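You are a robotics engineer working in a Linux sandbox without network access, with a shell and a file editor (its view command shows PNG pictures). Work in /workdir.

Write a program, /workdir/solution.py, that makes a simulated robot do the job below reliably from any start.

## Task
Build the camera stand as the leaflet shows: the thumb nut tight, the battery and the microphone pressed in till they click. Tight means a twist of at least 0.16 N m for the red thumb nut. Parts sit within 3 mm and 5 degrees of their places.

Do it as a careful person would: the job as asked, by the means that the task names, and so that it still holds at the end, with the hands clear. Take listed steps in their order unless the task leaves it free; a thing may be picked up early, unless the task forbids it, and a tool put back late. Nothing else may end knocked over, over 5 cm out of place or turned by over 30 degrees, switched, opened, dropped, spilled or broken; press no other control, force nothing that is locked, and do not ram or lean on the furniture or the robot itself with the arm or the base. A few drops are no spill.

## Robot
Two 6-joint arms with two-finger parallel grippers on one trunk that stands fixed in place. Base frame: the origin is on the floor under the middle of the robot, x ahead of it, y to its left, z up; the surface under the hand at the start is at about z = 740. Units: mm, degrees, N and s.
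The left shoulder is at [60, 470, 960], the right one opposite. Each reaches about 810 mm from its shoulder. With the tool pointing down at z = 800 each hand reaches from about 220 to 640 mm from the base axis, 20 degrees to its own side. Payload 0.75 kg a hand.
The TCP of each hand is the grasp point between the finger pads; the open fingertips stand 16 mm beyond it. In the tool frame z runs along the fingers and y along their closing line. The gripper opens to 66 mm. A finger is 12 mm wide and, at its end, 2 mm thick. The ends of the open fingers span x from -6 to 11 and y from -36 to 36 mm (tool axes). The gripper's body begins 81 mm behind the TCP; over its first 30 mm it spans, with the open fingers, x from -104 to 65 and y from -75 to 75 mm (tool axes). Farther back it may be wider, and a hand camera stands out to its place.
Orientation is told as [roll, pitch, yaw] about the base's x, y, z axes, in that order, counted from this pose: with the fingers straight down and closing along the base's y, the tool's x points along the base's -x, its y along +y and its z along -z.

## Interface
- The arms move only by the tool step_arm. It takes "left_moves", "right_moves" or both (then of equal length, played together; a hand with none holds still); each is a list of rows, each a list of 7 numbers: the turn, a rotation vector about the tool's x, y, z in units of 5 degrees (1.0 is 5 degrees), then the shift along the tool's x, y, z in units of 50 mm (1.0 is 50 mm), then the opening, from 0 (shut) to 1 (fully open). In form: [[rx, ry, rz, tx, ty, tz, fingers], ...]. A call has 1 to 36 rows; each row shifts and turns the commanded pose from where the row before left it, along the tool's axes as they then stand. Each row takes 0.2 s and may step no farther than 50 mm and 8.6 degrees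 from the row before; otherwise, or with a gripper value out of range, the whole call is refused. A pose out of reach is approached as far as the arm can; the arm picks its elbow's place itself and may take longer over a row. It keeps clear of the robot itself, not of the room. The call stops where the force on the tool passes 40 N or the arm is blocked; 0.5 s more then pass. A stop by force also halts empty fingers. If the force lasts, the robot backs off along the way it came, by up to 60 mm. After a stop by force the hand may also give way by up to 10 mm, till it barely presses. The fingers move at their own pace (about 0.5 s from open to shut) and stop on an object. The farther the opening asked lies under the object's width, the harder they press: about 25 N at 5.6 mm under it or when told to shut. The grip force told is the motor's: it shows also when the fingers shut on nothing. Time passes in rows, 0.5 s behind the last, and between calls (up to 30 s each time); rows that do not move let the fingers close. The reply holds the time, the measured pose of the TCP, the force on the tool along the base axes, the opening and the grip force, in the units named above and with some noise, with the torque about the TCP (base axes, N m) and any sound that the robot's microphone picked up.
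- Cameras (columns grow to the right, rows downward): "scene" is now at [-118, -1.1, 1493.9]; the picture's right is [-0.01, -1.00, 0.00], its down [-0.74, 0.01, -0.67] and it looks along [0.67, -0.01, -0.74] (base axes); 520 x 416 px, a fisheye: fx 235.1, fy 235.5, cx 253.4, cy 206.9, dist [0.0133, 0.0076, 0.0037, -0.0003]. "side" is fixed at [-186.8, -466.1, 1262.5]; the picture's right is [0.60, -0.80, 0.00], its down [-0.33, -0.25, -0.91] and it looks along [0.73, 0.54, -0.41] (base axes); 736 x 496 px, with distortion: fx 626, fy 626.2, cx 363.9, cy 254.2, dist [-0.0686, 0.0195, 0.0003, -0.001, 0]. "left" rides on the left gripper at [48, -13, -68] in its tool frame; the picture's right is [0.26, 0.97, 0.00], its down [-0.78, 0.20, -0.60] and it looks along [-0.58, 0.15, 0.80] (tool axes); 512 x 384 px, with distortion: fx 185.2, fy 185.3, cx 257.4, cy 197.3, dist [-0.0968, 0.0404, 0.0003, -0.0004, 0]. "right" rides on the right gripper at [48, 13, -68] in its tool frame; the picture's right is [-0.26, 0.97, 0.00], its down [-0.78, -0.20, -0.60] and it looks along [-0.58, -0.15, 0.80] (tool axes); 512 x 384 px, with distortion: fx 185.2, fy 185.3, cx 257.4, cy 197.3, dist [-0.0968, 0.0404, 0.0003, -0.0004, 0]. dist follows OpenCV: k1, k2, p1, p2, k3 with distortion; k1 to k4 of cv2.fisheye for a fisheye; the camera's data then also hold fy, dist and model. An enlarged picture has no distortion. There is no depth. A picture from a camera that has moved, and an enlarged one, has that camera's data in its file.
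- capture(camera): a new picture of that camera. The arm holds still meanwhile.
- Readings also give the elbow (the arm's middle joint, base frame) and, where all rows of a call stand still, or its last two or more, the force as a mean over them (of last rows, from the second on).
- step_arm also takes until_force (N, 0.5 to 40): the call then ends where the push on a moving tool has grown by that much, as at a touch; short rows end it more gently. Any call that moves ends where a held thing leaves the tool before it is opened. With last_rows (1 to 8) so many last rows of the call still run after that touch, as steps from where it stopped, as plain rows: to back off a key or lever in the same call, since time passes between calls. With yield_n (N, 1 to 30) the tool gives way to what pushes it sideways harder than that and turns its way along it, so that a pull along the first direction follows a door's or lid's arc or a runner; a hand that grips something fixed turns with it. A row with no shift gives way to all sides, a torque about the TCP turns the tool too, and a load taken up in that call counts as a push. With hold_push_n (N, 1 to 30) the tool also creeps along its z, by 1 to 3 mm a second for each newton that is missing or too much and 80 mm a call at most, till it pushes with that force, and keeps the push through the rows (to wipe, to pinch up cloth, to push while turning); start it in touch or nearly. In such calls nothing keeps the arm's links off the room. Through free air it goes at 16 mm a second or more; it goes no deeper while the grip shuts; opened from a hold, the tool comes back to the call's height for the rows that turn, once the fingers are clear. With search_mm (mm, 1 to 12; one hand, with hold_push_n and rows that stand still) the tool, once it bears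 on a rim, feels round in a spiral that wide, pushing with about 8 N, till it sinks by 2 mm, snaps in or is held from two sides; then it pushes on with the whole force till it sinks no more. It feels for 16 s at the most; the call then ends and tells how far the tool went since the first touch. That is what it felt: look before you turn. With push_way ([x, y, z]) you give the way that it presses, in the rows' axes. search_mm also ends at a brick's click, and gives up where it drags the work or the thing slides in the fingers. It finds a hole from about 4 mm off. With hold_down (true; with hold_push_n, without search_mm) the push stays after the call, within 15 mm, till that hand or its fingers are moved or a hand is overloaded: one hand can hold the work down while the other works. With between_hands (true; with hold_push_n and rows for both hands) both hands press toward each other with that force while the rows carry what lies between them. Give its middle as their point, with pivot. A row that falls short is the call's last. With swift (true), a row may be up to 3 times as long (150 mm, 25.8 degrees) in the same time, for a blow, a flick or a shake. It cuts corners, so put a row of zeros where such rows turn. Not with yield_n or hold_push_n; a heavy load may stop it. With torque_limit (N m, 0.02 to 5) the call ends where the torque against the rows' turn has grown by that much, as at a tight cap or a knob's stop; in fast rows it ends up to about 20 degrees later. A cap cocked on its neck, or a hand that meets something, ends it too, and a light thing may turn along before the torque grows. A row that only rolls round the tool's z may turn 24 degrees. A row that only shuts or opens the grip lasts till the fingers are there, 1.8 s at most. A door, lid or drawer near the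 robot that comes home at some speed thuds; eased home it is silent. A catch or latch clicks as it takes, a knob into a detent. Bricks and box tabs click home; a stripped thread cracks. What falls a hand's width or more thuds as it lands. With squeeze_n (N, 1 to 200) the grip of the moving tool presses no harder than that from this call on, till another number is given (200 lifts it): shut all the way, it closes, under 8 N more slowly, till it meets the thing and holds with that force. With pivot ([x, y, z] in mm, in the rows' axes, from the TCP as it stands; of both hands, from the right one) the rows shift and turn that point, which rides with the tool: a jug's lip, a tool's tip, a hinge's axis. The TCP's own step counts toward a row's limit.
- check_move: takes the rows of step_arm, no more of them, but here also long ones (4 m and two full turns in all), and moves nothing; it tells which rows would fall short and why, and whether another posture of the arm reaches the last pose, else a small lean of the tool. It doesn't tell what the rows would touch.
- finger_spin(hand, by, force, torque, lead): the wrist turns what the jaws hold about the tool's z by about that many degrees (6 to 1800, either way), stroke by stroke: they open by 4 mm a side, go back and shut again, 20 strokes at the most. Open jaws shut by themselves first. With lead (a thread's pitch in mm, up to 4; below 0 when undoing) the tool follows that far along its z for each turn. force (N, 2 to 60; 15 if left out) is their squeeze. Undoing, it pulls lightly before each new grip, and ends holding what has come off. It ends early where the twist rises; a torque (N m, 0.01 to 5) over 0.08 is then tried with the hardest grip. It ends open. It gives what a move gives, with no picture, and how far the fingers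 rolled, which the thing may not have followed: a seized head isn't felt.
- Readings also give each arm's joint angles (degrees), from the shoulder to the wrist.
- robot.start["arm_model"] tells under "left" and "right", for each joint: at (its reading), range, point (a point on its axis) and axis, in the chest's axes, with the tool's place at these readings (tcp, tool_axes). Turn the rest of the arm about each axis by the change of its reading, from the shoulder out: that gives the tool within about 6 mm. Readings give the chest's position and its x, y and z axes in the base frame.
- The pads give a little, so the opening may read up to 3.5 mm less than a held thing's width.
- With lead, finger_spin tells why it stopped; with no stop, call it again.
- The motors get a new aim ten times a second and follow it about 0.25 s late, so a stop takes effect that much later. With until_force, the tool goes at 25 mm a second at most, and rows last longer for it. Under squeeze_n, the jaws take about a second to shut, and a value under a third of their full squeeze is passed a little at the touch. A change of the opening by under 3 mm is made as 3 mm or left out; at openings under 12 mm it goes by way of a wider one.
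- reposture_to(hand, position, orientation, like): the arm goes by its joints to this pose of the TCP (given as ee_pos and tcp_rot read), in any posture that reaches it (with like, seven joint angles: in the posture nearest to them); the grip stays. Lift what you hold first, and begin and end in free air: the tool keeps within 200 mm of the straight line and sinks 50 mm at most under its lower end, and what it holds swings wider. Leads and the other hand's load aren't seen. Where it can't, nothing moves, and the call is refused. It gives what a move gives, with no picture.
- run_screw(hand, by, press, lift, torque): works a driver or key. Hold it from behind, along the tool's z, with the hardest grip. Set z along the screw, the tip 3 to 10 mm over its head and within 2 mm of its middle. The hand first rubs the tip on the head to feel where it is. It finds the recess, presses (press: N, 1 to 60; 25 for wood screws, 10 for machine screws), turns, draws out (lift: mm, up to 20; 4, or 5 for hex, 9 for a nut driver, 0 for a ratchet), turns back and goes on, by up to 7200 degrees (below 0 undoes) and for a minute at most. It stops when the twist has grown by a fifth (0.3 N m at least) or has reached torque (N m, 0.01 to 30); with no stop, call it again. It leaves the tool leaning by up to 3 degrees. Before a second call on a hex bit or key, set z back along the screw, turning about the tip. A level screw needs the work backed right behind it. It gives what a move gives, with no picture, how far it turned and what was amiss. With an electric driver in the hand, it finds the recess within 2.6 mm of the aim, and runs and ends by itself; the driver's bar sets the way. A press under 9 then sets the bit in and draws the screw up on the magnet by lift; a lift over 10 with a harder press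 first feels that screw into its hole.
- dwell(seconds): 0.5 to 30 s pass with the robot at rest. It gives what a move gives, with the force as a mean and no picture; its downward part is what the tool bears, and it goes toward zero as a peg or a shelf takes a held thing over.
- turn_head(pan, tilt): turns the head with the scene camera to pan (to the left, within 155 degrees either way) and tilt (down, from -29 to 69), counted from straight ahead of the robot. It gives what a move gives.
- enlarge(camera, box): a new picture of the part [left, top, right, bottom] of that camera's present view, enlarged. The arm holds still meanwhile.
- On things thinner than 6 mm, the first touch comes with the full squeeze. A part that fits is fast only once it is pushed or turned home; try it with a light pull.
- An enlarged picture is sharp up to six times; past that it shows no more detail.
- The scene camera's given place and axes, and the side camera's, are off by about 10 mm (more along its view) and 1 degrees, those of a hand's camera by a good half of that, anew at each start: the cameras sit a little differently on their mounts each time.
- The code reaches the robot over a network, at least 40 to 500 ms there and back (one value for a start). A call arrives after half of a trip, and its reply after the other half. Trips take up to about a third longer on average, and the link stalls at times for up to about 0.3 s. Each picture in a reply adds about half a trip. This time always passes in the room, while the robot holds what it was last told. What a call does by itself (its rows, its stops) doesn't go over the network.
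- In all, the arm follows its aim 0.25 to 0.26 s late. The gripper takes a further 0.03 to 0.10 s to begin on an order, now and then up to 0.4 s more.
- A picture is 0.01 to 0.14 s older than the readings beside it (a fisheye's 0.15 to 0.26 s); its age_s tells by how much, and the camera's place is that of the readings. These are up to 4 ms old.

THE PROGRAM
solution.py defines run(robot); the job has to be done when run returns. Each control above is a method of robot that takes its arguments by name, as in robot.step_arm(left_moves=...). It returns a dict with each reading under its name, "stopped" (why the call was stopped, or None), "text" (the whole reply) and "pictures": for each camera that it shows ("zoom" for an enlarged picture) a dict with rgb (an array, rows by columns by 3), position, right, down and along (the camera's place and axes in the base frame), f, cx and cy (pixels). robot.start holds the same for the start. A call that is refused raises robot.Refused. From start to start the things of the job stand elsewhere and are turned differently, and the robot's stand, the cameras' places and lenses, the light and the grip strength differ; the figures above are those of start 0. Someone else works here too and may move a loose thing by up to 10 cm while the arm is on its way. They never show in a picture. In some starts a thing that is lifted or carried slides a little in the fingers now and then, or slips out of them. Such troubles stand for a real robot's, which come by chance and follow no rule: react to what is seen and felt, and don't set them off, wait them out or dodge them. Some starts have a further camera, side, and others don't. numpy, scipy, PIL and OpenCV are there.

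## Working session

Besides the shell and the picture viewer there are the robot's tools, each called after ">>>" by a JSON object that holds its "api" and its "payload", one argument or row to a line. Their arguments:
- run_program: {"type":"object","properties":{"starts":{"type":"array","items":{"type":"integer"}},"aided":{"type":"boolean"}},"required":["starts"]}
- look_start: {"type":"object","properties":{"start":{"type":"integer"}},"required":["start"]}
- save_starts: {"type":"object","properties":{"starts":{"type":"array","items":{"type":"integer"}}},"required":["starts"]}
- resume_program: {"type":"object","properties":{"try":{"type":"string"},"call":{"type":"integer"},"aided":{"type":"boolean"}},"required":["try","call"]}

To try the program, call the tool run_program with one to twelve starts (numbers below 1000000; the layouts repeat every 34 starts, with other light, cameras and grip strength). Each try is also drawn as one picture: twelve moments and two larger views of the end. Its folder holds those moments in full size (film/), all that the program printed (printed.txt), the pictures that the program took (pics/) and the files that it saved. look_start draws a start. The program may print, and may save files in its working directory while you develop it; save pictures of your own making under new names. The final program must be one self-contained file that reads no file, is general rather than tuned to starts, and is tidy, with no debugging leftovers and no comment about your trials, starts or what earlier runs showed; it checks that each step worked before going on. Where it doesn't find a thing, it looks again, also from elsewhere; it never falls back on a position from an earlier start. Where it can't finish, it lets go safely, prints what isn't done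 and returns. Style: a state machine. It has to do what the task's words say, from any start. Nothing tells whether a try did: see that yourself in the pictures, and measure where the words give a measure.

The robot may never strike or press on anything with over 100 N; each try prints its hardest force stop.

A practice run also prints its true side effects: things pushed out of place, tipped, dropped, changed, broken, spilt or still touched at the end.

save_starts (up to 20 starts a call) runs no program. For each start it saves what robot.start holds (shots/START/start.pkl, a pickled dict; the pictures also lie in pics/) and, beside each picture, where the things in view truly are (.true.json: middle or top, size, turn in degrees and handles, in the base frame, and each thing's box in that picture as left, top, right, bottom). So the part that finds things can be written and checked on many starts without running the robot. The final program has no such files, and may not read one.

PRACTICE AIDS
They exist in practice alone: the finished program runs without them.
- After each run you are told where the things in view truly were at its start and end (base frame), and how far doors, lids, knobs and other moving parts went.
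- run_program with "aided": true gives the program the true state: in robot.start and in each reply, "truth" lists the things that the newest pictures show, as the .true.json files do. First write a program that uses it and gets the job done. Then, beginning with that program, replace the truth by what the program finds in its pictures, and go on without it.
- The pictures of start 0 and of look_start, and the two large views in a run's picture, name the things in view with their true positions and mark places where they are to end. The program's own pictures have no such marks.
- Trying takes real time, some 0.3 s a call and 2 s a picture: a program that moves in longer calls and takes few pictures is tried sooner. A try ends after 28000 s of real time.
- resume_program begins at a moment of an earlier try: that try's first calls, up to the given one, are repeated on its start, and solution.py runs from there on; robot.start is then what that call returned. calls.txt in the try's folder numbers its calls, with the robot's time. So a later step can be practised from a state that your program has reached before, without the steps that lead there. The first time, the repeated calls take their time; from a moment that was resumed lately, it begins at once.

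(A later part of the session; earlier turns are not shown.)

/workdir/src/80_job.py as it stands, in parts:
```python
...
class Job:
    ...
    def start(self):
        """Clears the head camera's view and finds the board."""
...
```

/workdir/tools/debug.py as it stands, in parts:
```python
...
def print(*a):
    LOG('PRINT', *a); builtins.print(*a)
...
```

```bash
cd /workdir && awk '$2>1255 && $2<1365' runs/039_start1017/calls.txt | tr '\n' ';'; echo; ls runs/039_start1017/pics | wc -l; ls runs/039_start1017/pics | grep png | sed -n '140,215p' | tr '\n' ' '; echo; cat src/60_arm.py
```

```text
517 1257.2 s step_arm;518 1258.7 s step_arm;519 1259.1 s enlarge;520 1259.7 s enlarge;521 1264.2 s step_arm;522 1264.6 s enlarge;523 1265.3 s enlarge;524 1269.0 s step_arm;525 1270.8 s step_arm;526 1273.5 s step_arm;527 1275.7 s step_arm;528 1284.6 s step_arm;529 1292.5 s step_arm;530 1293.0 s enlarge;531 1293.7 s enlarge;532 1294.3 s enlarge;533 1298.7 s step_arm;534 1300.9 s step_arm;535 1301.4 s enlarge;536 1302.1 s enlarge;537 1302.8 s enlarge;538 1307.0 s step_arm;539 1308.8 s step_arm;540 1310.5 s step_arm;541 1311.9 s step_arm;542 1313.4 s step_arm;543 1314.8 s step_arm;544 1316.1 s step_arm;545 1317.4 s step_arm;546 1318.9 s step_arm;547 1320.2 s step_arm;548 1321.6 s step_arm;549 1323.0 s step_arm;550 1324.4 s step_arm;551 1325.7 s step_arm;552 1327.1 s step_arm;553 1328.5 s step_arm;554 1329.8 s step_arm;555 1331.7 s step_arm;556 1335.3 s step_arm;557 1335.7 s enlarge;558 1336.4 s enlarge;559 1337.2 s enlarge;560 1348.3 s step_arm;561 1351.8 s step_arm;562 1352.3 s enlarge;563 1353.0 s enlarge;564 1353.6 s enlarge;
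760
1261_zoom.png 1264_zoom.png 1265_zoom.png 1266_zoom.png 1267_zoom.png 126_zoom.png 127_zoom.png 128_zoom.png 136_zoom.png 137_zoom.png 138_zoom.png 169_zoom.png 170_zoom.png 171_zoom.png 175_zoom.png 176_zoom.png 177_zoom.png 182_zoom.png 183_zoom.png 185_zoom.png 186_zoom.png 197_zoom.png 198_zoom.png 199_zoom.png 203_zoom.png 204_zoom.png 205_zoom.png 232_zoom.png 233_zoom.png 234_zoom.png 237_zoom.png 238_zoom.png 239_zoom.png 243_zoom.png 244_zoom.png 246_zoom.png 247_zoom.png 256_zoom.png 257_zoom.png 258_zoom.png 264_zoom.png 265_zoom.png 266_zoom.png 290_zoom.png 291_zoom.png 292_zoom.png 330_zoom.png 331_zoom.png 332_zoom.png 368_zoom.png 370_zoom.png 371_zoom.png 406_zoom.png 407_zoom.png 408_zoom.png 449_zoom.png 450_zoom.png 451_zoom.png 454_zoom.png 455_zoom.png 456_zoom.png 461_zoom.png 462_zoom.png 464_zoom.png 465_zoom.png 473_zoom.png 474_zoom.png 475_zoom.png 479_zoom.png 480_zoom.png 481_zoom.png 510_zoom.png 511_zoom.png 512_zoom.png 515_zoom.png 516_zoom.png 
# ---------------------------------------------------------------- the arms
# Joints: waist, shoulder, elbow, forearm roll, wrist pitch, wrist roll.

UPPER_ARM, FOREARM, HAND = 305.85, 300.0, 199.72
TOOL_AXES = np.array([[0, 0, 1.0], [0, 1, 0], [-1, 0, 0]])
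# The range that moves are planned in, and the one that the motors accept.
JOINT_RANGE = np.array([[-60, -90, 30, -150, 14, -165], [130, 68, 160, 150, 118, 165]], float)
JOINT_LIMITS = np.array([[-170, -98, 15, -168, -100, -168], [170, 70, 175, 168, 124, 168]], float)
STIFFNESS = np.array([43, 265, 227, 20, 37, 10.4])
# How far a joint trails its aim: by friction, by friction per metre of lever, and by sag per metre of lever.
DRAG = np.array([0.11, 0.02, 0.02, 0.06, 0.1, 0.07])
LOAD_DRAG = np.array([0, 1.5, 0.85, 0, 0, 0])
SAG = np.array([0, 2.6, 1.6, 7.2, 0.8, 0])
# How exactly a joint makes a small step, and the errors of a pose that weigh alike.
STEP_SCATTER = np.array([0.09, 0.2, 0.12])
TOLERANCE = np.array([0.4, 0.4, 1.0, 0.55, 0.55, 0.55])
# The motors ignore turns of the tool below about half a degree, so every other row rolls by this much.
FLICK = np.array([0, 0, 0, 0, 0, 0.8])
FULL_OPENING, EMPTY = 66.0, 0.8
PINCH = np.array([3.5, 0.0, 8.0])


class Setback(Exception):
    """A step did not work out; the job goes on from a fresh look at the table."""


class Linkage:
    """The nominal geometry of one arm, in the base frame."""

    def __init__(self, side):
        self.signs = np.array([side, 1, 1, side, 1, side])
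        self.shoulder = np.array([60.0, -470.0 * side, 960.0])

    def links(self, q):
        """Elbow, wrist and tool pose."""
        q = np.asarray(q, float) * self.signs
        waist = rot_z(q[..., 0])
        elbow = self.shoulder + UPPER_ARM * (waist @ rot_y(q[..., 1] - 78.77))[..., 0]
        forearm = waist @ rot_y(q[..., 1] + q[..., 2] - 90)
        wrist = elbow + FOREARM * forearm[..., 0]
        R = forearm @ rot_x(q[..., 3]) @ rot_y(q[..., 4]) @ rot_x(q[..., 5]) @ TOOL_AXES
        return elbow, wrist, frame(R, wrist + HAND * R[..., 2])

    def forward(self, q):
        return self.links(q)[2]

    def inverse(self, T):
        """Joints for a tool pose, elbow up; the arm is nearly straight where the pose is too far off."""
        x, y, z = np.moveaxis(T[..., :3, 3] - HAND * T[..., :3, 2] - self.shoulder, -1, 0)
        out = np.hypot(x, y)
        bend = np.arccos(np.clip((out ** 2 + z ** 2 - UPPER_ARM ** 2 - FOREARM ** 2) / (2 * UPPER_ARM * FOREARM),
                                 -1, 0.997))
        rise = np.arctan2(z, out) + np.arctan2(FOREARM * np.sin(bend), UPPER_ARM + FOREARM * np.cos(bend))
        waist, bend, rise = np.degrees([np.arctan2(y, x), bend, rise])
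        M = np.swapaxes(rot_z(waist) @ rot_y(bend - rise), -1, -2) @ T[..., :3, :3] @ TOOL_AXES.T
        wrist = np.degrees([np.arctan2(M[..., 1, 0], -M[..., 2, 0]), np.arccos(np.clip(M[..., 0, 0], -1, 1)),
                            np.arctan2(M[..., 0, 1], M[..., 0, 2])])
        return np.stack([waist, 78.77 - rise, bend + 11.23, *wrist], -1) * self.signs

    def rates(self, q, point):
        """Metres that a point of the tool moves, along x, y and z, per radian of each joint."""
        T = self.forward(np.asarray(q)[..., None, :] + 0.01 * np.r_[np.zeros((1, 6)), np.eye(6)])
        places = T[..., :3, :3] @ np.asarray(point, float) + T[..., :3, 3]
        return (places[..., 1:, :] - places[..., :1, :]) / np.radians(10)

    def levers(self, q):
        """The levers with which the hand's weight acts on the joints."""
        return self.rates(q, (0, 0, -130))[..., 2]


class Calibration:
    """A Kalman estimate of where the tool truly is in the world, given the joint readings.

    Its errors: joint offsets, joint sag, a twist of the arm's foot, and a rest that holds only nearby.
    """
    NEARBY = np.array([1.5, 1.5, 1.5, 0.5, 0.5, 0.5])

    def __init__(self, linkage):
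        self.linkage, self.base = linkage, np.eye(4)
        self.errors = np.zeros(24)
        self.doubt = np.diag(np.r_[1, 1, 1.2, 2.5, 2, 1.5, 0, 1, 1, 4, 4, 0, 9, 9, 9, 0.8, 0.8, 0.8, self.NEARBY] ** 2)

    def bias(self, q, errors):
        return errors[:6] + errors[6:12] * self.linkage.levers(q)

    def ends(self, errors):
        return self.base @ twist(errors[12:18], self.linkage.shoulder), twist(errors[18:], np.zeros(3))

    def pose(self, q, errors=None):
        errors = self.errors if errors is None else errors
        foot, tip = self.ends(errors)
        return foot @ self.linkage.forward(q + self.bias(q, errors)) @ tip

    def joints(self, T, exact=True):
        foot, tip = self.ends(self.errors)
        true = self.linkage.inverse(inv(foot) @ T @ inv(tip))
        q = true - self.errors[:6]
        for _ in range(2 * exact):
            q = true - self.bias(q, self.errors)
        return q

    def forecast(self, q, centre):
        """How the tool's twist about centre depends on the errors, and its covariance."""
        T = self.pose(q)
        H = np.array([twist_between(T, self.pose(q, self.errors + 0.01 * e), centre) for e in np.eye(24)]).T * 100
        return H, H @ self.doubt @ H.T + spread(0.1, 0.03)

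    def learn(self, H, before, x, after):
        """Takes in a fit that found the twist x and narrowed its covariance from before to after."""
        gain = self.doubt @ H.T @ np.linalg.inv(before)
        self.errors = self.errors + gain @ x
        self.doubt = self.doubt - gain @ (before - after) @ gain.T

    def learn_height(self, q, point, height):
        """Takes in that a point of the tool is truly at this height."""
        centre = apply(self.pose(q), point)
        H, doubt = self.forecast(q, centre)
        gain = doubt[2] / (doubt[2, 2] + 0.1)
        self.learn(H, doubt, gain * (height - centre[2]), doubt - np.outer(gain, doubt[2]))

    def moved(self, degrees):
        keep = np.r_[np.ones(18), np.full(6, np.exp(-degrees / 60))]
        self.errors = self.errors * keep
        self.doubt = self.doubt * np.outer(keep, keep)
        self.doubt[18:, 18:] += np.diag(self.NEARBY ** 2 * (1 - keep[-1] ** 2) + self.NEARBY ** 2 * 0.01)


class Arm:
    """Moves one soft arm to poses in the world, leading its joints by their friction and sag."""

    def __init__(self, rig, name):
        self.rig, self.name, self.side = rig, name, -1 if name == "left" else 1
        self.linkage = Linkage(self.side)
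        self.calibration = Calibration(self.linkage)
        self.q, self.trim = None, np.zeros(6)
        self.read(rig.robot.start)
        self.lose_aim()
        self.opening = FULL_OPENING
        self.camera = inv(self.told) @ camera_pose(rig.lens[name])
        self.mount_error = np.eye(4)
        self.parked = False

    def read(self, reply):
        R = Rotation.from_euler("xyz", reply[self.name + "_tcp_rot"], degrees=True).as_matrix()
        self.told = frame(R @ np.diag([-1.0, 1, -1]), reply[self.name + "_ee_pos"])
        self.width, self.force = reply[self.name + "_width"], np.array(reply[self.name + "_force"])
        self.torque = np.array(reply[self.name + "_torque"])
        before, self.q = self.q, self.linkage.inverse(self.told)
        travel = 0.0 if before is None else np.abs(self.q - before).max()
        if travel > 0.5:
            self.calibration.moved(travel)
            self.trim *= np.exp(-travel / 150)

    @property
    def pose(self):
        return self.calibration.pose(self.q)

    @property
    def shoulder(self):
        return apply(self.calibration.base, self.linkage.shoulder)

    @property
    def upright_torque(self):
        """The torque about the vertical; the wrist's roll, which reads most smoothly, has extra weight."""
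        way = UP + self.told[:3, 2] * self.told[2, 2]
        return self.torque @ way / way[2]

    def joints(self, T):
        return self.calibration.joints(T)

    def jacobian(self, point):
        """The twist about a point of the tool per degree of each joint."""
        poses = self.calibration.pose(self.q + 0.01 * np.r_[np.zeros((1, 6)), np.eye(6)])
        return np.array([twist_between(poses[0], T, apply(poses[0], point)) for T in poses[1:]]).T * 100

    def drag(self, q):
        return DRAG + LOAD_DRAG * np.abs(self.linkage.levers(q))

    def at_ease(self, q):
        """The aim that holds the joints at q, with their friction idle."""
        return q + SAG * self.linkage.levers(q) + self.trim

    def strain(self, force, point, q=None):
        """How far the joints give when a point of the tool presses with this force."""
        return np.degrees(self.linkage.rates(self.q if q is None else q, point) @ force / STIFFNESS)

    def command(self, aims, **options):
        """Sends the aim through these joint positions."""
        aims = np.clip(aims, *JOINT_LIMITS)
        self.rest, rows = aims[-1], []
        for T in self.linkage.forward(aims + np.outer(np.arange(len(aims))[::-1] % 2, -FLICK * self.side)):
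            start = self.aim
            distance, angle = gap(start, T)
            count = int(max(distance / 48, angle / 8.3)) + 1
            for k in range(count):
                following = blend(start, T, (k + 1) / count)
                D, self.aim = inv(self.aim) @ following, following
                rows.append([float(a) for a in (*log_rot(D[:3, :3]) / 5, *D[:3, 3] / 50, self.opening / FULL_OPENING)])
        self.parked = False
        for k in range(0, len(rows), 36):
            reply = self.rig.call("step_arm", **{self.name + "_moves": rows[k:k + 36]}, **options)
            if reply["stopped"]:
                self.lose_aim()
                raise Setback(f"the {self.name} arm was stopped: {reply['stopped']}")

    def lose_aim(self):
        self.rest = self.at_ease(self.q)
        self.aim, self.aim_known = self.linkage.forward(self.rest), False

    def regain_aim(self):
        """Makes the commanded pose known again; needs free air."""
        if not self.aim_known:
            angles = Rotation.from_matrix(self.aim[:3, :3] @ np.diag([-1.0, 1, -1])).as_euler("xyz", degrees=True)
            self.rig.call("reposture_to", hand=self.name, position=self.aim[:3, 3].tolist(),
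                          orientation=angles.tolist(), like=np.insert(self.q, 2, 0).tolist())
            self.aim_known = True

    def follow(self, path, speed=25.0):
        """Moves along joint positions, gently at both ends, by at most about speed mm a row."""
        path = np.vstack([self.q, path])
        places = self.linkage.forward(path)[:, :3, 3]
        steps = np.maximum(np.linalg.norm(np.diff(places, axis=0), axis=1), 4 * np.abs(np.diff(path, axis=0)).max(1))
        along = np.r_[0, np.cumsum(steps + 1e-6)]
        t = np.linspace(0, 1, int(1.5 * along[-1] / speed) + 3)
        path = np.array([np.interp(along[-1] * t * t * (3 - 2 * t), along, joint) for joint in path.T]).T
        way, ways = np.zeros(6), []
        for change in np.diff(path, axis=0):
            way = np.clip(way + change / 0.05, -1, 1)
            ways.append(way)
        path, ways = np.r_[path[1:], path[[-1, -1, -1]]], np.r_[ways, [way, 0 * way, 0 * way]]
        self.command(self.at_ease(path) + ways * self.drag(path))

    def line(self, goal, speed=12.0):
        """Moves the tool straight to a pose."""
        start = self.pose
        distance, angle = gap(start, goal)
        count = int(max(distance / 8, angle / 3)) + 1
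        path = self.joints(np.array([blend(start, goal, (k + 1) / count) for k in range(count)]))
        if np.abs(np.diff(np.vstack([self.q, path]), axis=0)).max() > 45 or path[:, 1].max() > 70.5:
            raise Setback(f"the {self.name} arm cannot go straight on")
        self.follow(path, speed)

    def error(self, goal, point):
        return twist_between(self.pose, goal, apply(self.pose, point))

    def correction(self, error, point):
        """The joint step that best makes up for an error; it spares the coarse joints where it can."""
        J, wanted, steps = self.jacobian(point) / TOLERANCE[:, None], error / TOLERANCE, []
        for coarse in itertools.product((0, 1), repeat=3):
            step = np.linalg.lstsq(J * np.r_[coarse, 1, 1, 1], wanted, rcond=1e-3)[0] * np.r_[coarse, 1, 1, 1]
            steps.append((np.sum((wanted - J @ step) ** 2) + np.sum((J[:, :3] * STEP_SCATTER * coarse) ** 2), step))
        return min(steps, key=lambda entry: entry[0])[1]

    def nudge(self, step):
        """Turns the joints by a small step: their aim overshoots by their friction and comes back."""
        rest = self.rest + step
        self.command([rest + np.clip(step / 0.05, -1, 1) * self.drag(self.q)] * 2 + [rest] * 2)

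    def settle(self, goal, point=PINCH, slack=1.0):
        """Nudges the joints till a point of the tool, in free air, stands as it would at a nearby pose."""
        lag = np.zeros(3)
        for _ in range(8):
            error = self.error(goal, point)
            if np.all(np.abs(error) < slack * TOLERANCE * [1, 1, 1.5, 1.3, 1.3, 1.3]):
                break
            step = self.correction(error * min(0.8, 4 / np.linalg.norm(error[:3])), point)
            lag += (self.jacobian(point) @ step - error)[:3]
            self.nudge(step)
            lag += self.error(goal, point)[:3]
            if np.linalg.norm(lag) > 6:
                self.ease()
                return
        self.trim = np.clip(self.trim + self.rest - self.at_ease(self.q), -1, 1)

    def move(self, goal, point=PINCH, slack=1.0):
        """Takes a point of the tool to where it is at a pose; a light touch ends the move early."""
        if np.any(np.abs(self.error(goal, point)) > 3):
            self.line(goal)
        x, y, z = self.error(goal, point)[:3]
        if np.hypot(x, y) > 8 or not -8 < z < 15:
            raise Setback(f"something is in the way of the {self.name} hand")
        self.settle(goal, point, slack)

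    def downward(self, point):
        """The joint step that lowers a point of the tool by a millimetre, and the lead that it takes."""
        step = np.linalg.lstsq(self.jacobian(point), [0, 0, -1, 0, 0, 0], rcond=1e-3)[0]
        return step, np.clip(step / 0.03, -1, 1) * self.drag(self.q)

    def steer(self, error, point):
        """The step of the wrist's joints that makes up for a sideways error."""
        weights = np.array([1, 1, 0, 0.5, 0.5, 1]) / TOLERANCE
        J = self.jacobian(point)[:, 3:] * weights[:, None]
        return np.r_[0, 0, 0, np.linalg.lstsq(J, error * weights, rcond=1e-3)[0]]

    def lower(self, goal, point, touch, way=UP):
        """Lowers a point of the tool till it is held up, or is below where it is at the goal; gives its height.

        Down to the height of the first touch it is steered toward the line that leads from the goal along way."""
        aim, height, lag = self.rest, -self.error(goal, point)[:3] @ way, 0.0
        while lag < 6 and height > -3:
            down, lead = self.downward(point)
            pace = 1.5 if abs(height - touch) < 5 else 2.5
            aim = aim + pace * down
            if height > touch + 0.7:
                aim += 0.6 * self.steer(self.error(shift(*height * way) @ goal, point), point)
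            self.command([aim + lead] * 2)
            height, before = -self.error(goal, point)[:3] @ way, height
            lag = max(0.0, lag + pace - 0.2 - (before - height))
        return height

    def ease(self):
        self.command([self.at_ease(self.q)] * 2)

    def grip(self, opening, **options):
        self.opening = float(np.clip(opening, 0, FULL_OPENING))
        self.command([self.rest] * 4, **options)


class Rig:
    """The robot: passes the readings of each call on to the arms, and takes the pictures."""

    def __init__(self, robot):
        self.robot, self.lens, self.clicked = robot, robot.start["pictures"], False
        self.arms = [Arm(self, "left"), Arm(self, "right")]
        self.base, self.scene = np.eye(4), None

    def call(self, control, **arguments):
        try:
            reply = getattr(self.robot, control)(**arguments)
        except self.robot.Refused as refusal:
            raise Setback(f"{control} was refused: {refusal}") from refusal
        for arm in self.arms:
            arm.read(reply)
        heard = [line for line in reply["text"].splitlines() if line.startswith("heard")]
        self.clicked |= any(word in line for line in heard for word in ("snap", "click"))
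        return reply

    def face_table(self):
        self.call("turn_head", pan=0, tilt=45)
        self.scene = self.robot.capture(camera="scene")["pictures"]["scene"]

    def enlarged(self, camera, uv=None):
        """An undistorted picture of what lies at these pixels, or of all that the camera sees."""
        size = np.array(self.lens[camera]["rgb"].shape[1::-1])
        low, high = np.zeros(2), size
        if uv is not None:
            shape = size / size[0] if camera != "scene" else np.ones(2)
            half = shape * np.clip((np.ptp(uv, axis=0) / shape).max(), size[0] / 6, size[1]) / 2
            middle = np.clip((uv.min(0) + uv.max(0)) / 2, half, size - half)
            low, high = middle - half, middle + half
        return self.robot.enlarge(camera=camera, box=[int(a) for a in (*low, *high)])["pictures"]["zoom"]

    def scene_view(self, points):
        """The head camera's view of these points of the world."""
        local = apply(inv(self.base @ camera_pose(self.scene)), points)
        off_axis = np.arctan2(np.linalg.norm(local[:, :2], axis=1), local[:, 2])
        uv = unit(local[:, :2]) * off_axis[:, None] * self.scene["f"] + [self.scene["cx"], self.scene["cy"]]
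        picture = self.enlarged("scene", uv)
        return View(picture, self.base @ camera_pose(picture), ("scene",))

    def hand_view(self, arm, points=None):
        """A hand camera's view of these points of the tool's frame; its pose is in that frame, too."""
        uv = None
        if points is not None:
            lens = self.lens[arm.name]
            local = apply(inv(arm.mount_error @ arm.camera), points)
            uv = local[:, :2] / np.maximum(local[:, 2:], 20) * lens["f"] + [lens["cx"], lens["cy"]]
        picture = self.enlarged(arm.name, uv)
        return View(picture, arm.mount_error @ inv(arm.told) @ camera_pose(picture), ("hand",))
```

```bash
cd /workdir && cat tools/debug.py tools/debug_cfg.py; cat src/00_head.py; cat src/50_find.py
```

```text
# ================= development wrapper (not part of the final program)
import time, pickle, traceback, os, builtins
np.set_printoptions(precision=2, suppress=True, linewidth=200)
_L = open('log.txt', 'w'); _J = {}; _N = [0]; _T0 = time.time()
def LOG(*a):
    j = _J.get('j'); t = _J.get('t', 0)
    builtins.print('%6.1f %4.0f' % (t, time.time() - _T0), *a, file=_L, flush=True)
def print(*a):
    LOG('PRINT', *a); builtins.print(*a)
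def _overlay(v, bodies):
    im = (255 * (v.rgb / 255.) ** 0.7).astype(np.uint8)
    e = cv2.morphologyEx(v.hidden, cv2.MORPH_GRADIENT, np.ones((2, 2), np.uint8)); im[e > 0] = (0, 255, 255)
    for b in bodies:
        o = Outline(v, b, bodies, np.zeros(3), 5000)
        for u in o.uv: im[int(round(u[1])), int(round(u[0]))] = (255, 0, 255) if b.fitted else (255, 255, 0)
    return im
def _sheet(views, bodies, tag):
    ims = [_overlay(v, bodies) for v in views]; H = max(i.shape[0] for i in ims)
    im = np.hstack([np.pad(i, ((0, H - i.shape[0]), (0, 0), (0, 0))) for i in ims])
    _N[0] += 1; os.makedirs('o', exist_ok=True); cv2.imwrite('o/%03d_%s.jpg' % (_N[0], tag), im[..., ::-1], [1, 92]); return _N[0]
def _name(b):
    for p in _J['j'].kit.values():
        if p.mesh is b.mesh: return p.name[:4]
    return 'brd' if b is BOARD else '?'
def _pose(T): return '%s t%.1f y%.0f' % (T[:3, 3].round(1), angle_between(T[:3, 2], UP), np.degrees(np.arctan2(T[1, 0], T[0, 0])))
_solve = Fit.solve
def solve(self, *s):
    r = _solve(self, *s)
    if 'hand' in self.slots:
        n = _sheet(self.views, self.bodies, 'fit')
        LOG('  fit#%d' % n, ' '.join('%s%s' % (getattr(k, 'name', k)[:5], self.x[v].round(1)) for k, v in self.slots.items() if np.abs(self.x[v]).max() > .15),
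            ' '.join('%s %.2f/%.2f' % (_name(b), *self.matched(b)) for b in self.bodies if self.matched(b)[0]))
    return r
Fit.solve = solve
_weigh = weigh; _IN = [0]
def weigh(part, pose, views, others, *a, **k):
    r = _weigh(part, pose, views, others, *a, **k)
    if not _IN[0]:
        n = _sheet(views, [Body(part.mesh, r[1])] + others, 'weigh') if views[0].nodes == ('hand',) else 0
        LOG('  weigh#%d' % n, part.name, '%.2f' % r[0], _pose(r[1]), 'moved %.1f %.1f' % gap(pose, part.nearest_twin(r[1], pose)))
    return r
_find = find
def find(part, views, others, *a, **k):
    _IN[0] = 1; r = _find(part, views, others, *a, **k); _IN[0] = 0
    LOG('  find', part.name, '%.2f' % r[0], None if r[1] is None else _pose(r[1])); return r
_call = Rig.call
def call(self, control, **k):
    r = _call(self, control, **k)
    extra = [l for l in r['text'].split('\n') if not l.startswith(('left_', 'right_', 'time_s', 'chest', 'head', 'stops so far')) and 'joints allow' not in l]
    if extra or r['stopped']: LOG('    !', control, r['stopped'] or extra)
    for a in self.arms:
        if np.linalg.norm(a.force) > 24: LOG('    force', a.name[0], a.force, 'tips at', apply(a.pose, (3.5, 0, 16)).round(1))
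    _J['n'] = _J.get('n', 0) + 1; _J['t'] = r['time_s']
    return r
Rig.call = call
_follow = Arm.follow
def follow(self, path, *a, **k):
    _follow(self, path, *a, **k); e = self.rest - self.at_ease(self.q) + self.trim
    if np.abs(e).max() > DRIFT: LOG('  drift', self.name[0], e.round(1), 'q', self.q.round(), 'range', np.min(path, 0).round(), np.max(path, 0).round())
Arm.follow = follow
_settle = Arm.settle
def settle(self, goal, point=PINCH, slack=1.0):
    n = _J.get('n', 0); e0 = self.error(goal, point); _settle(self, goal, point, slack)
    if slack < 2 or _J['n'] - n > 4: LOG('  settle', self.name[0], 'from', e0.round(1), 'to', self.error(goal, point).round(1), 'calls', _J['n'] - n)
Arm.settle = settle
def _trace(name):
    f = getattr(Job, name)
    def g(self, *a, **k):
        arm = self.move.arm; c = arm.command; rows = []
        target = a[0] if a and np.shape(a[0]) == (4, 4) else self.move.target
        def command(*b, **kk):
            c(*b, **kk)
            if self.grip is not None:
                D = inv(target) @ arm.pose @ self.grip; rows.append((target[:3, :3] @ D[:3, 3], target[:3, :3] @ log_rot(D[:3, :3]), arm.force, arm.torque, arm.width))
        arm.command = command
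        try: return f(self, *a, **k)
        finally:
            del arm.command
            if rows:
                LOG('    ' + name, 'z', ' '.join('%.1f' % r[0][2] for r in rows), '| Fz', ' '.join('%.0f' % r[2][2] for r in rows[-9:]))
                r = rows[-1]; LOG('      end', r[0].round(1), r[1].round(1), 'F', r[2], 'M', r[3], 'w', r[4])
    setattr(Job, name, g)
for _n in TRACE: _trace(_n)
_look = Job.look_at_held
def look_at_held(self, *a, **k):
    r = _look(self, *a, **k); p = self.part; held = self.move.arm.pose @ self.grip
    LOG('  held: off', twist_between(r, held, r[:3, 3]).round(1), 'target moved', twist_between(self.move.target, r, r[:3, 3]).round(1), 'grip', twist_between(inv(self.move.grasp), self.grip, PINCH).round(1), 'w', self.move.arm.width); return r
Job.look_at_held = look_at_held
_las = Job.look_at_seat
def look_at_seat(self, arm):
    r = _las(self, arm); LOG('  at seat: off', twist_between(np.eye(4), r, np.array(self.part.anchor)).round(1), 'to turn %.0f' % self.to_turn); return r
Job.look_at_seat = look_at_seat
_stroke = Job.stroke; _RAW = []
def stroke(self, grasp, *a, **k):
    arm = self.move.arm; c = arm.command; rows = []; begin = self.part.pose; t0 = self.to_turn; _J['stroke'] = _J.get('stroke', 0) + 1
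    def command(*b, **kk):
        c(*b, **kk); _RAW.append(dict(n=_J['stroke'], to_turn=self.to_turn, F=arm.force, M=arm.torque, q=arm.q, rest=arm.rest, pose=arm.pose, told=arm.told, grasp=grasp, begin=begin, side=arm.side, w=arm.width))
        D = inv(begin) @ arm.pose @ inv(grasp); rows.append((-np.degrees(np.arctan2(D[1, 0], D[0, 0])) % 360, arm.torque[2], *(begin[:3, :3] @ D[:3, 3])))
    arm.command = command
    try: return _stroke(self, grasp, *a, **k)
    finally:
        del arm.command; R = np.array(rows).reshape(-1, 5); pickle.dump(_RAW, open('raw.pkl', 'wb'))
        if len(R): LOG('    stroke %.0f>%.0f' % (t0, self.to_turn), 'xyz', R[:, 2:].min(0).round(1), R[:, 2:].max(0).round(1), 'w', arm.width, 'Mz', ' '.join('%.0f' % (100 * r[1]) for r in R[-24:]), 'at', R[-5:, 0].round(1) if R[-1, 1] > .25 else '')
Job.stroke = stroke
class _Stop(Exception): pass
def _save(j, name):
    if name in ('plan', 'fit', 'screw', 'press', 'search', 'feel', 'take_nut', 'start_thread'):
        os.makedirs('s', exist_ok=True)
        st = dict(covered=j.covered, sightings={n: p.sightings for n, p in j.kit.items()}, leaflet=LEAFLET.pose, state=name, part=j.part.name, to_turn=j.to_turn, kit={n: (p.pose, p.seated, p.threaded) for n, p in j.kit.items()}, grip=j.grip, base=j.rig.base, scene={k: v for k, v in j.rig.scene.items() if k != 'rgb'},
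                  move=j.move and (j.arms.index(j.move.arm), j.move.grasp, j.move.width, j.move.target, j.move.final, j.move.room), origin=j.move and j.move.origin, lens={n: {**p, 'rgb': p['rgb'][:, :, :0]} for n, p in j.rig.lens.items()},
                  arms=[{k: v for k, v in a.__dict__.items() if k not in ('rig', 'linkage', 'calibration', 'command')} for a in j.arms], cal=[(a.calibration.base, a.calibration.errors, a.calibration.doubt) for a in j.arms])
        pickle.dump(st, open('s/%04d_%s_%s.pkl' % (_J['all'], name, j.part.name[:4]), 'wb'))
class _Count:
    def __init__(self, robot): self.r = robot; _J['all'] = 0
    def __getattr__(self, n):
        v = getattr(self.r, n)
        if n in ('start', 'Refused'): return v
        def g(*a, **k): _J['all'] += 1; return v(*a, **k)
        return g
def _resume(robot):
    import base64
    st = pickle.loads(base64.b64decode(RESUME))
    robot.r.start = dict(robot.r.start); robot.r.start['pictures'] = st['lens']
    j = _J['j'] = Job(robot); j.rig.base, j.rig.scene, j.grip, j.part = st['base'], st['scene'], st['grip'], j.kit[st['part']]
    for n, v in st['kit'].items(): j.kit[n].pose, j.kit[n].seated, j.kit[n].threaded = (*v, False)[:3]
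    for p in j.parts:
        if p.seated: p.pose = p.place()
    j.covered = st['covered']
    for n, v in st['sightings'].items(): j.kit[n].sightings = v
    LEAFLET.pose = st.get('leaflet', LEAFLET.pose); j.to_turn = st.get('to_turn', 2160 - st.get('turned', 0.0))
    for a, d, c in zip(j.arms, st['arms'], st['cal']): a.__dict__.update(d); a.calibration.base, a.calibration.errors, a.calibration.doubt = c
    if st['move']: j.move = Move(j.part, j.arms[st['move'][0]], *(tuple(st['move'][1:]) + (ROOM,))[:5])
    if st['move']: j.move.origin = st.get('origin')
    j.start = getattr(j, st['state']); return j
def _state(name):
    f = getattr(Job, name)
    def g(self):
        if name == STOP_AT or name == 'plan' and (STOP_AT == self.part.name or self.tries[self.part] >= MAX_TRIES): raise _Stop()
        _save(self, name); LOG('==', name, self.part.name if self.part else '', 'call', _J.get('n')); r = f(self)
        if name in ('plan', 'take_nut') and self.move:
            m = self.move; A, B = self.part.pose @ m.grasp, m.target @ m.grasp
            LOG('  move', m.part.name, m.arm.name, 'cost %.1f' % m.cost, 'snug' * (m.room == SNUG), 'w', m.width, 'final' if m.final else 'RELAY ' + _pose(m.target), 'tilts %.0f %.0f' % (angle_between(A[:3, 2], -UP), angle_between(B[:3, 2], -UP)), m.arm.joints(A).round(), m.arm.joints(B).round())
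        if name == 'grasp': LOG('  width', self.move.arm.width)
        if name == 'calibrate':
            for a in self.arms: LOG('  mount', twist_between(np.eye(4), a.mount_error, a.camera[:3, 3]), 'errors', a.calibration.errors.round(1))
        return r
    setattr(Job, name, g)
for _n in STATES: _state(_n)
_ch = Job.check_hold
def check_hold(self):
    if not self.holding(): LOG('  width', self.move.arm.width)
    _ch(self)
Job.check_hold = check_hold
_lu = read_label
def read_label(part, views, others):
    pose = part.pose; _lu(part, views, others); LOG('  ink', part.ink, 'turned %.0f' % gap(pose, part.pose)[1])
_po = print_on
def print_on(pose, views, others):
    r = _po(pose, views, others)
    if r: LOG('    print %.2f z%.1f' % (r, pose[2, 2]), [round(float(_po(pose, [v], others)), 2) for v in views], [int(angle_between(pose[:3, 2], v.pose[:3, 3] - pose[:3, 3])) for v in views])
    return r
_fl = find_leaflet
def find_leaflet(view):
    _IN[0] = 1; r = _fl(view); _IN[0] = 0; LOG('  leaflet#%d' % _sheet([view], [LEAFLET], 'leaf'), r, _pose(LEAFLET.pose)); return r
_tch = Hunch.touched
def touched(self, tool, hit):
    _tch(self, tool, hit); g = self.sample(2000); p = self.places[g]; m = complex(np.median(p.real), np.median(p.imag))
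    LOG('    touch', apply(tool, SHUT_TIPS).round(1), 'HIT' * int(hit), 'best', np.round(m), '%.2f' % np.mean(abs(p - m) < 6.5))
_lh = Calibration.learn_height
def learn_height(self, q, point, height):
    a = apply(self.pose(q), point); _lh(self, q, point, height); d = apply(self.pose(q), point) - a
    if np.abs(d).max() > 1: LOG('    touch levelled by', d.round(1))
Calibration.learn_height = learn_height
Hunch.touched = touched
_tv = Job.table_views
def table_views(self, *a):
    v = _tv(self, *a); _J['views'] = v; return v
Job.table_views = table_views
_sv = Job.survey
def survey(self):
    r = _sv(self); LOG('  survey#%d' % _sheet(_J['views'], list(self.bodies().values()), 'survey')); return r
Job.survey = survey
def run(robot):
    robot = _Count(robot); j = _J['j'] = _resume(robot) if RESUME else Job(robot)
    try: j.run()
    except _Stop: pass
    except Exception: LOG(traceback.format_exc()); builtins.print(traceback.format_exc()[-700:])
    LOG('END', {p.name: _pose(p.pose) for p in j.kit.values() if p.pose is not None}, 'base', inv(j.rig.base)[:3, 3])
    builtins.print('seated', [p.name[:4] for p in j.kit.values() if p.seated], 'tries', list(j.tries.values()), 'real %.0f' % (time.time() - _T0))
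TRACE = ('lower', 'wiggle', 'push_home')
STATES = ('start', 'calibrate', 'survey', 'search', 'feel', 'plan', 'reach', 'grasp', 'carry', 'lay', 'fit', 'sink', 'press', 'start_thread', 'take_nut', 'screw', 'release', 'recover')
DRIFT = 1.5
"""Builds the camera stand of the leaflet with two arms.

The parts are known as simple meshes. They are found and followed by fitting those meshes to the
pictures; the fixed board is the reference that calibrates the cameras and the soft arms. A state
machine takes each part through look, pick, (re-lay), fit and check, in the leaflet's order.
A part that the head camera misses is sought with the hands' cameras, or felt for under cloth.
Units: mm, degrees, N. Poses are 4 x 4 matrices.
"""
import copy
import functools
import itertools

import cv2
import numpy as np
from scipy.spatial.transform import Rotation

# ---------------------------------------------------------------- finding things

BOARD = Body(board_mesh(), np.eye(4))
LEAFLET = Body(leaflet_mesh(), shift(x=220), ("leaflet",))
TABLE = 740.0
ZONE = (-240, 280, -540, 540)
# Scores of a part's fit: beyond doubt, likely right, worth a try, and enough where the part is expected.
SURE, LIKELY, POSSIBLE, FAINT = 0.55, 0.4, 0.2, 0.15
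# Print on the battery is darker than what lies round it by more than this share.
INK = 0.1


def find_board(view, bodies):
    """Moves a view from the base frame into the board's frame; tells whether it shows the board."""
    green = cv2.morphologyEx((view.colours[GREEN] > 0.5).astype(np.uint8), cv2.MORPH_OPEN, np.ones((2, 2), np.uint8))
    joined = cv2.morphologyEx(green, cv2.MORPH_CLOSE, np.ones((9, 9), np.uint8))
    count, labels, stats, _ = cv2.connectedComponentsWithStats(joined)
    if count < 2:
        return False
    rows, columns = np.nonzero(labels == 1 + np.argmax(stats[1:, cv2.CC_STAT_AREA]))
    points = view.on_plane(np.c_[columns, rows], TABLE + MAT)[:, :2].astype(np.float32)
    (x, y), (a, b), yaw = cv2.minAreaRect(points)
    yaw = (yaw + (90 if a > b else 0) + 90) % 180 - 90
    view.pose = inv(frame(rot_z(yaw), (x, y, TABLE))) @ view.pose
    view.nodes = ("scene",)
    fit = Fit([view], bodies, {"scene": spread(15, 1.5)}, np.zeros(3), count=700).solve("scene")
    return fit.matched()[0] > 0.4


def find_leaflet(view):
    """Measures where behind the board the leaflet stands; tells whether the view shows it."""
    view.nodes, start, results = (), LEAFLET.pose, []
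    for x, y, yaw in itertools.product((-25, 0, 25), (-40, 0, 40), (-7, 0, 7)):
        LEAFLET.pose = start @ frame(rot_z(yaw), (x, y, 0))
        fit = Fit([view], [LEAFLET], {"leaflet": spread((10, 14, 0.5), (0.1, 0.5, 2.5))}, LEAFLET.pose[:3, 3])
        results.append((np.mean(fit.solve("leaflet").matched()), LEAFLET.pose))
    score, pose = best_of(results)
    LEAFLET.pose = pose if score > POSSIBLE else start
    return score > POSSIBLE


def off_limits(points):
    """Whether these points lie off the table, or where the head camera sees the leaflet's drawings of the parts."""
    x, y, z = np.moveaxis(apply(inv(LEAFLET.pose), points), -1, 0)
    return (points[..., 0] < -222) | (x + np.maximum(z - 30, 0) > -8) & (np.abs(y) < 225)


def likelihood(part, pose):
    """Less than 1 for a pose that the part would hardly keep, or that reaches into the board's fittings."""
    if off_limits(part.middle(pose)):
        return 0.3
    points = apply(pose, part.skin)
    inside = np.mean(points[:, 2] < ground(points) - 2)
    lean = np.abs(angle_between(pose[2, :3], UP) - np.degrees(np.arccos(part.ups[:part.steady, 2]))).min()
    unpropped = ramp(lean, 3, 8) * (np.ptp(ground(points)) == 0)
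    unsteady = 0.2 * max(ramp(lean, 12, 60), unpropped) + 0.3 * part.round * ramp(lean, 60, 75)
    return ramp(inside, 0.5, 0.2) * (1 - unsteady)


def rough_guesses(part, view):
    """Slides the part's resting poses over the table; gives (score, pose) where they suit the picture."""
    step = 4.0 + part.radius / 30
    spots = np.stack(np.meshgrid(np.arange(*ZONE[:2], step), np.arange(*ZONE[2:], step), [0.0]), -1).reshape(-1, 3)
    spots = spots[~off_limits(spots)]
    spots[:, 2] = floor(spots)
    to_camera = inv(view.pose)
    local = apply(to_camera, spots + min(part.anchor[2], 15) * UP)
    uv = view.pixels(local)
    scale = view.f / np.median(local[view.shows(uv), 2]) if view.shows(uv).any() else 1.0
    if part.colour == STEEL:
        lure = blurred(view.edge_maps(0).max(0), scale * min(part.radius, 70) * 2) * 6 / 255
    else:
        lure = blurred(view.colours[part.colour], scale * 24)
    if part.colour == ORANGE:
        lure *= ramp(blurred(view.colours[ORANGE], scale * 110), 0.6, 0.35)
    inside = np.all((uv > 0) & (uv < view.size), 1) & (local[:, 2] > 60)
    keep = inside & (lookup(lure, *uv.T) > 0.2)
    spots, local = spots[keep], local[keep]
    cells = np.unique(np.round(local[:, :2] / local[:, 2:] / 0.4), axis=0, return_inverse=True)[1].ravel()
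    found = []
    for cell in np.unique(cells):
        here = spots[cells == cell]
        middle = here.mean(0)
        middle[2] = floor(middle)
        moves = ((here - middle) @ to_camera[:3, :3].T).astype(np.float32)[:, None]
        reach = int(np.clip(2 ** np.round(np.log2(view.f / apply(to_camera, middle)[2] * step * 0.8)), 2, 16))
        edges = view.edge_maps(reach) - 0.5 * view.edge_maps(reach).mean(0, np.float32)
        for up in part.ups:
            for yaw in part.yaws(up, 360 / np.ceil(part.radius * 0.7)):
                body = Body(part.mesh, part.lying(up, yaw, *middle[:2]))
                outline = Outline(view, body, [body], middle, 60, whole=True)
                dabs = apply(body.pose, part.dabs)
                seen = np.flatnonzero(view.unblocked(dabs, [body]))[::2]
                if len(outline.points) < 10 or len(seen) < 5:
                    continue
                at = view.pixels(apply(to_camera, dabs[seen]).astype(np.float32) + moves)
                colour = view.average(view.colours, part.dab_colours[seen], at, 0.3)
                good = np.flatnonzero(colour >= 0.6 * colour.max())
                at = view.pixels(apply(to_camera, outline.points).astype(np.float32) + moves[good])
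                score = (view.average(edges, outline.turn, at, 13) / 255 + 0.1) * colour[good]
                for _ in range(12 if part.round and up[2] == 1 else 3):
                    best = np.argmax(score)
                    pose = shift(*(here[good[best]] - middle)) @ body.pose
                    found.append((score[best] * likelihood(part, pose), pose))
                    score[np.linalg.norm(here[good] - here[good[best]], axis=1) < (12 if part.round else 30)] = 0
    return found


def colour_match(part, pose, views, others):
    """How well the colours agree where the part shows, and the largest share of it that one view shows."""
    body, dabs = Body(part.mesh, pose), apply(pose, part.dabs)
    values, colours, halo, share = [np.zeros(0)], [np.zeros(0, int)], [0.0], 0.0
    for view in views:
        uv = view.project(dabs)
        facing = view.unblocked(dabs, [body])
        seen = facing & view.shows(uv) & view.unblocked(dabs, others)
        values.append(view.values(view.colours, part.dab_colours[seen], uv[seen]))
        colours.append(part.dab_colours[seen])
        share = max(share, seen.sum() / max(facing.sum(), 1))
        if part.colour in (RED, ORANGE, BLUE):
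            rim = cv2.convexHull(uv.astype(np.float32))[:, 0]
            halo.append(view.values(view.colours, part.colour, rim + 0.4 * (rim - rim.mean(0))).mean())
    values, colours = np.concatenate(values), np.concatenate(colours)
    if not len(values):
        return 0.0, 0.0
    return np.average(values, weights=np.bincount(colours)[colours] ** -0.5) * (1 - max(halo)), share


def grounded(part, pose, eye):
    """Slides a pose along the line of sight till the part rests on the table or the board."""
    ray = part.middle(pose) - eye
    for _ in range(2):
        points = apply(pose, part.skin)
        pose = shift(*(ray / ray[2] * np.quantile(floor(points) - points[:, 2], 0.995))) @ pose
    return pose


def laid_flat(part, pose, eye):
    """The pose put right, if the part seems to lie on a steady side and on even ground; else None."""
    ups = np.concatenate([apply(T, part.ups[:part.steady]) for T in part.twins]) @ pose[:3, :3].T
    up = ups[np.argmax(ups[:, 2])]
    flat = grounded(part, twist(np.r_[0, 0, 0, log_rot(rot_between(up, UP))], part.middle(pose)) @ pose, eye)
    even = np.ptp(floor(apply(flat, part.skin))) == 0
    return flat if even and angle_between(up, UP) < 12 and gap(pose, flat)[0] < 20 else None


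def print_on(pose, views, others):
    """Above 0 if the views show print on the side of the battery that z points out of; below 0 if it is plain."""
    points = apply(pose, np.array(list(itertools.product(np.linspace(-24, 24, 97), np.linspace(-4, 4, 9), [26.2]))))
    marks = []
    for view in views:
        uv, slant = view.project(points), angle_between(pose[:3, 2], view.pose[:3, 3] - points.mean(0))
        image = cv2.blur(lookup(view.rgb, *uv.T).reshape(97, 9, 3).astype(np.float32), (3, 1))
        red, green, blue = cv2.morphologyEx(image, cv2.MORPH_CLOSE, np.ones((17, 1), np.uint8)).reshape(-1, 3).T
        seen = view.shows(uv) & view.unblocked(points, others) & (red > 1.15 * green) & (red > 1.5 * blue)
        seen = cv2.erode(seen.reshape(97, 9).astype(np.uint8), np.ones((7, 1), np.uint8)).ravel() > 0
        if seen.mean() > 0.5 and slant < 82:
            mark = np.percentile(1 - image[..., 0].ravel()[seen] / red[seen], 88) - INK
            marks.append(mark if mark > 0 else mark * ramp(slant, 82, 60))
    return np.mean(marks) if marks else 0.0


def read_label(part, views, others):
    """Turns the battery's pose about its long axis so that its z points out of the printed side.

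    Its ink keeps what has been seen of the four sides."""
    poses = np.array([part.pose @ twist(np.array([0, 0, 0, 90.0 * k, 0, 0]), part.anchor) for k in range(4)])
    for k, pose in enumerate(poses):
        mark = print_on(pose, views, others)
        part.ink[k] = 0.3 * part.ink[k] + mark if mark else 0.95 * part.ink[k]
    best = np.argmax(part.ink + 0.005 * np.round(poses[:, 2, 2]))
    part.pose, part.ink = poses[best], np.roll(part.ink, -best)


def weigh(part, pose, views, others, doubt):
    """Fits the part near pose; gives how well it then suits the pictures (0 to 1), and its pose."""
    views = [view for view in views if view.shows(view.project(apply(pose, part.dabs))).mean() > 0.2]
    body = Body(part.mesh, pose, ("part",))
    fit = Fit(views, [body] + others, {"part": doubt}, part.middle(pose), count=160).solve("part")
    colour, share = colour_match(part, body.pose, views, others)
    return np.mean(fit.matched(body)) * colour * min(1.0, share / 0.35), body.pose


def find(part, views, others, barred=()):
    """Looks for a part anywhere on the table; gives how well the best guess suits the pictures, and its pose."""
    def attempt(guess):
        turn, results = min(10.0, 400 / part.radius), []
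        for lean in (turn, 1.0)[:1 + (likelihood(part, guess) == 1)]:
            score, pose = weigh(part, guess, views, others, spread((4, 4, 3), (lean, lean, turn)))
            if views[0].nodes == ("scene",):
                pose = grounded(part, pose, views[0].pose[:3, 3])
            results.append((score * likelihood(part, pose), pose))
        return best_of(results)

    guesses = sorted((g for view in views for g in rough_guesses(part, view)), key=lambda g: -g[0])
    tried, (score, pose) = [], (0.0, None)
    for promise, guess in guesses:
        if len(tried) >= (8 if score > SURE else 30) or promise < (0.5 if score > SURE else 0.3) * guesses[0][0]:
            break
        near = [p for p in tried if np.linalg.norm(part.middle(p) - part.middle(guess)) < 20]
        alike = any(gap(part.nearest_twin(guess, p), p)[1] < 25 and gap(guess, p)[0] < 10 for p in near)
        if len(near) < 7 and not alike and all(np.linalg.norm(part.middle(guess) - spot) > 25 for spot in barred):
            tried.append(guess)
            score, pose = best_of([(score, pose), attempt(guess)])
    if pose is not None:
        score, pose = best_of([(score, pose), attempt(pose)])
    return score, pose
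```

```bash
cd /workdir && cat > solution.py <<'X'
def run(robot):
    print("\n".join(l for l in robot.start["text"].splitlines() if not l.startswith(("left_", "chest", "head"))))
    print(robot.start.get("stopped"))
X
python3 - <<'X'
import cv2, numpy as np, glob
fs=[f'/workdir/runs/039_start1017/pics/{n}_zoom.png' for n in (535,536,537,557,558,559)]
import os
print([os.path.exists(f) for f in fs]); print(sorted(int(os.path.basename(f).split('_')[0]) for f in glob.glob('/workdir/runs/039_start1017/pics/*.png') if 500<int(os.path.basename(f).split('_')[0])<640))
X
```

```text
[True, False, False, True, True, True]
[510, 511, 512, 515, 516, 517, 522, 523, 525, 526, 533, 534, 535, 539, 540, 541, 557, 558, 559, 562, 563, 564, 568, 569, 571, 572, 580, 581, 582, 585, 586, 587, 607, 608, 609, 613, 614, 615, 619, 620, 622, 623, 633, 634, 635]
```

>>> {"api": "resume_program", "payload": {
  "try": "039_start1017",
  "call": 554
}}

```text
start 1017: the program ran to its end; ended at 1330 s after 0 calls; force stops 0; side effects: rig camera is still touched; picture: runs/040_start1017/film.png
truly, at the start (base frame, mm): square column middle [498.0, 372.0, 836.0], turned -90.0 degrees; black arm middle [421.0, 245.0, 767.0], turned 0.0 degrees; steel counterweight middle [314.0, -442.0, 752.0], turned -31.0 degrees; ring light middle [485.0, -215.0, 758.0], turned -90.0 degrees; blue camera middle [598.0, -357.0, 761.0], turned 117.0 degrees; orange battery middle [577.0, 360.0, 761.0], turned 64.0 degrees; red thumb nut middle [369.0, -331.0, 756.0], turned -45.0 degrees; microphone middle [309.0, -196.0, 761.0], turned -62.0 degrees; steel foot middle [418.0, 13.0, 771.0], turned -90.0 degrees; project board middle [423.0, 10.0, 759.0], turned -90.0 degrees
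truly, at the end (base frame, mm): square column middle [419.0, 53.0, 846.0], turned 0.0 degrees; black arm middle [421.0, 2.0, 916.0], turned -88.0 degrees; steel counterweight middle [418.0, 114.0, 922.0], turned -44.0 degrees; ring light middle [423.0, -58.0, 912.0], turned 69.0 degrees; blue camera middle [423.0, -57.0, 912.0], turned -88.0 degrees; orange battery middle [419.0, 116.0, 772.0], turned 90.0 degrees; red thumb nut middle [420.0, 52.0, 929.0], turned 85.0 degrees; microphone middle [313.0, -196.0, 761.0], turned 0.0 degrees; steel foot middle [419.0, 12.0, 771.0], turned -90.0 degrees; project board middle [423.0, 10.0, 759.0], turned -90.0 degrees; leaflet middle [731.0, -16.0, 873.0], turned -101.0 degrees
time_s: 1329.8
right_ee_pos: [421.0, -52.6, 934.7]
right_tcp_rot: [3.4, 7.7, -91.8]
right_force: [1.8, 1.7, 3.8]
right_torque: [-0.19, 0.22, 0.06]
right_width: 41.6
right_finger_force: 31.3
right_joint angles: [48.3, 36.3, 0.0, 60.3, 2.4, 75.4, 139.9]
right_elbow: [210.1, -301.9, 1166.9]
right joints allow a turn about the tool's z of: [30.0, -310.0]
None
```

```bash
cd /workdir && awk '$1>564 && $1<665 {printf "%s %s %s;", $1,$2,substr($4,1,4)}' runs/039_start1017/calls.txt; echo; python3 - <<'X'
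import cv2, numpy as np, glob, os
ns=[571,572,580,581,582,585,586,587,607,608,609,613,614,615]
ims=[]
for n in ns:
    im=cv2.imread(f'/workdir/runs/039_start1017/pics/{n}_zoom.png'); im=cv2.resize(im,(320,int(320*im.shape[0]/im.shape[1]))); im=np.pad(im,((0,320-im.shape[0]),(0,0),(0,0)))
    cv2.putText(im,str(n),(4,18),0,0.6,(0,255,255),2); ims.append(im)
ims+= [0*ims[0]]*(15-len(ims))
cv2.imwrite('/tmp/s1017.jpg',np.vstack([np.hstack(ims[k:k+5]) for k in (0,5,10)]))
X
```

```text
565 1372.0 repo;566 1380.5 step;567 1383.5 step;568 1383.9 enla;569 1384.6 enla;570 1389.4 step;571 1389.9 enla;572 1390.6 enla;573 1394.8 step;574 1396.5 step;575 1398.2 step;576 1399.5 step;577 1401.3 step;578 1403.6 step;579 1406.3 step;580 1414.7 step;581 1416.3 step;582 1416.7 enla;583 1417.5 enla;584 1418.1 enla;585 1423.9 step;586 1425.7 step;587 1428.0 step;588 1429.7 step;589 1430.1 enla;590 1430.8 enla;591 1431.5 enla;592 1436.8 step;593 1438.5 step;594 1440.2 step;595 1442.0 step;596 1443.8 step;597 1445.6 step;598 1447.5 step;599 1449.3 step;600 1450.6 step;601 1452.0 step;602 1453.5 step;603 1454.8 step;604 1456.2 step;605 1457.7 step;606 1459.0 step;607 1460.3 step;608 1461.6 step;609 1462.9 step;610 1464.3 step;611 1465.9 step;612 1467.5 step;613 1469.1 step;614 1471.1 step;615 1472.5 step;616 1474.5 step;617 1478.1 step;618 1479.4 repo;619 1487.8 step;620 1489.9 step;621 1490.3 enla;622 1491.0 enla;623 1491.6 enla;624 1511.3 enla;625 1518.7 repo;626 1527.1 step;627 1527.5 enla;628 1528.3 enla;629 1545.0 step;630 1546.2 repo;631 1553.8 step;632 1554.2 enla;633 1554.8 enla;634 1565.7 step;635 1566.1 enla;636 1566.7 enla;637 1582.8 step;638 1584.8 step;639 1585.9 repo;640 1594.5 step;641 1596.6 step;642 1597.1 enla;643 1597.8 enla;644 1614.2 step;645 1616.2 step;646 1617.4 repo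;647 1625.9 step;648 1628.9 step;649 1629.4 enla;650 1630.1 enla;651 1647.6 step;652 1650.7 step;653 1651.9 repo;654 1660.5 step;655 1660.9 enla;656 1661.5 enla;657 1678.1 step;658 1679.3 repo;659 1687.3 step;660 1687.7 enla;661 1688.4 enla;662 1704.2 step;663 1705.3 repo;664 1713.7 step;
```

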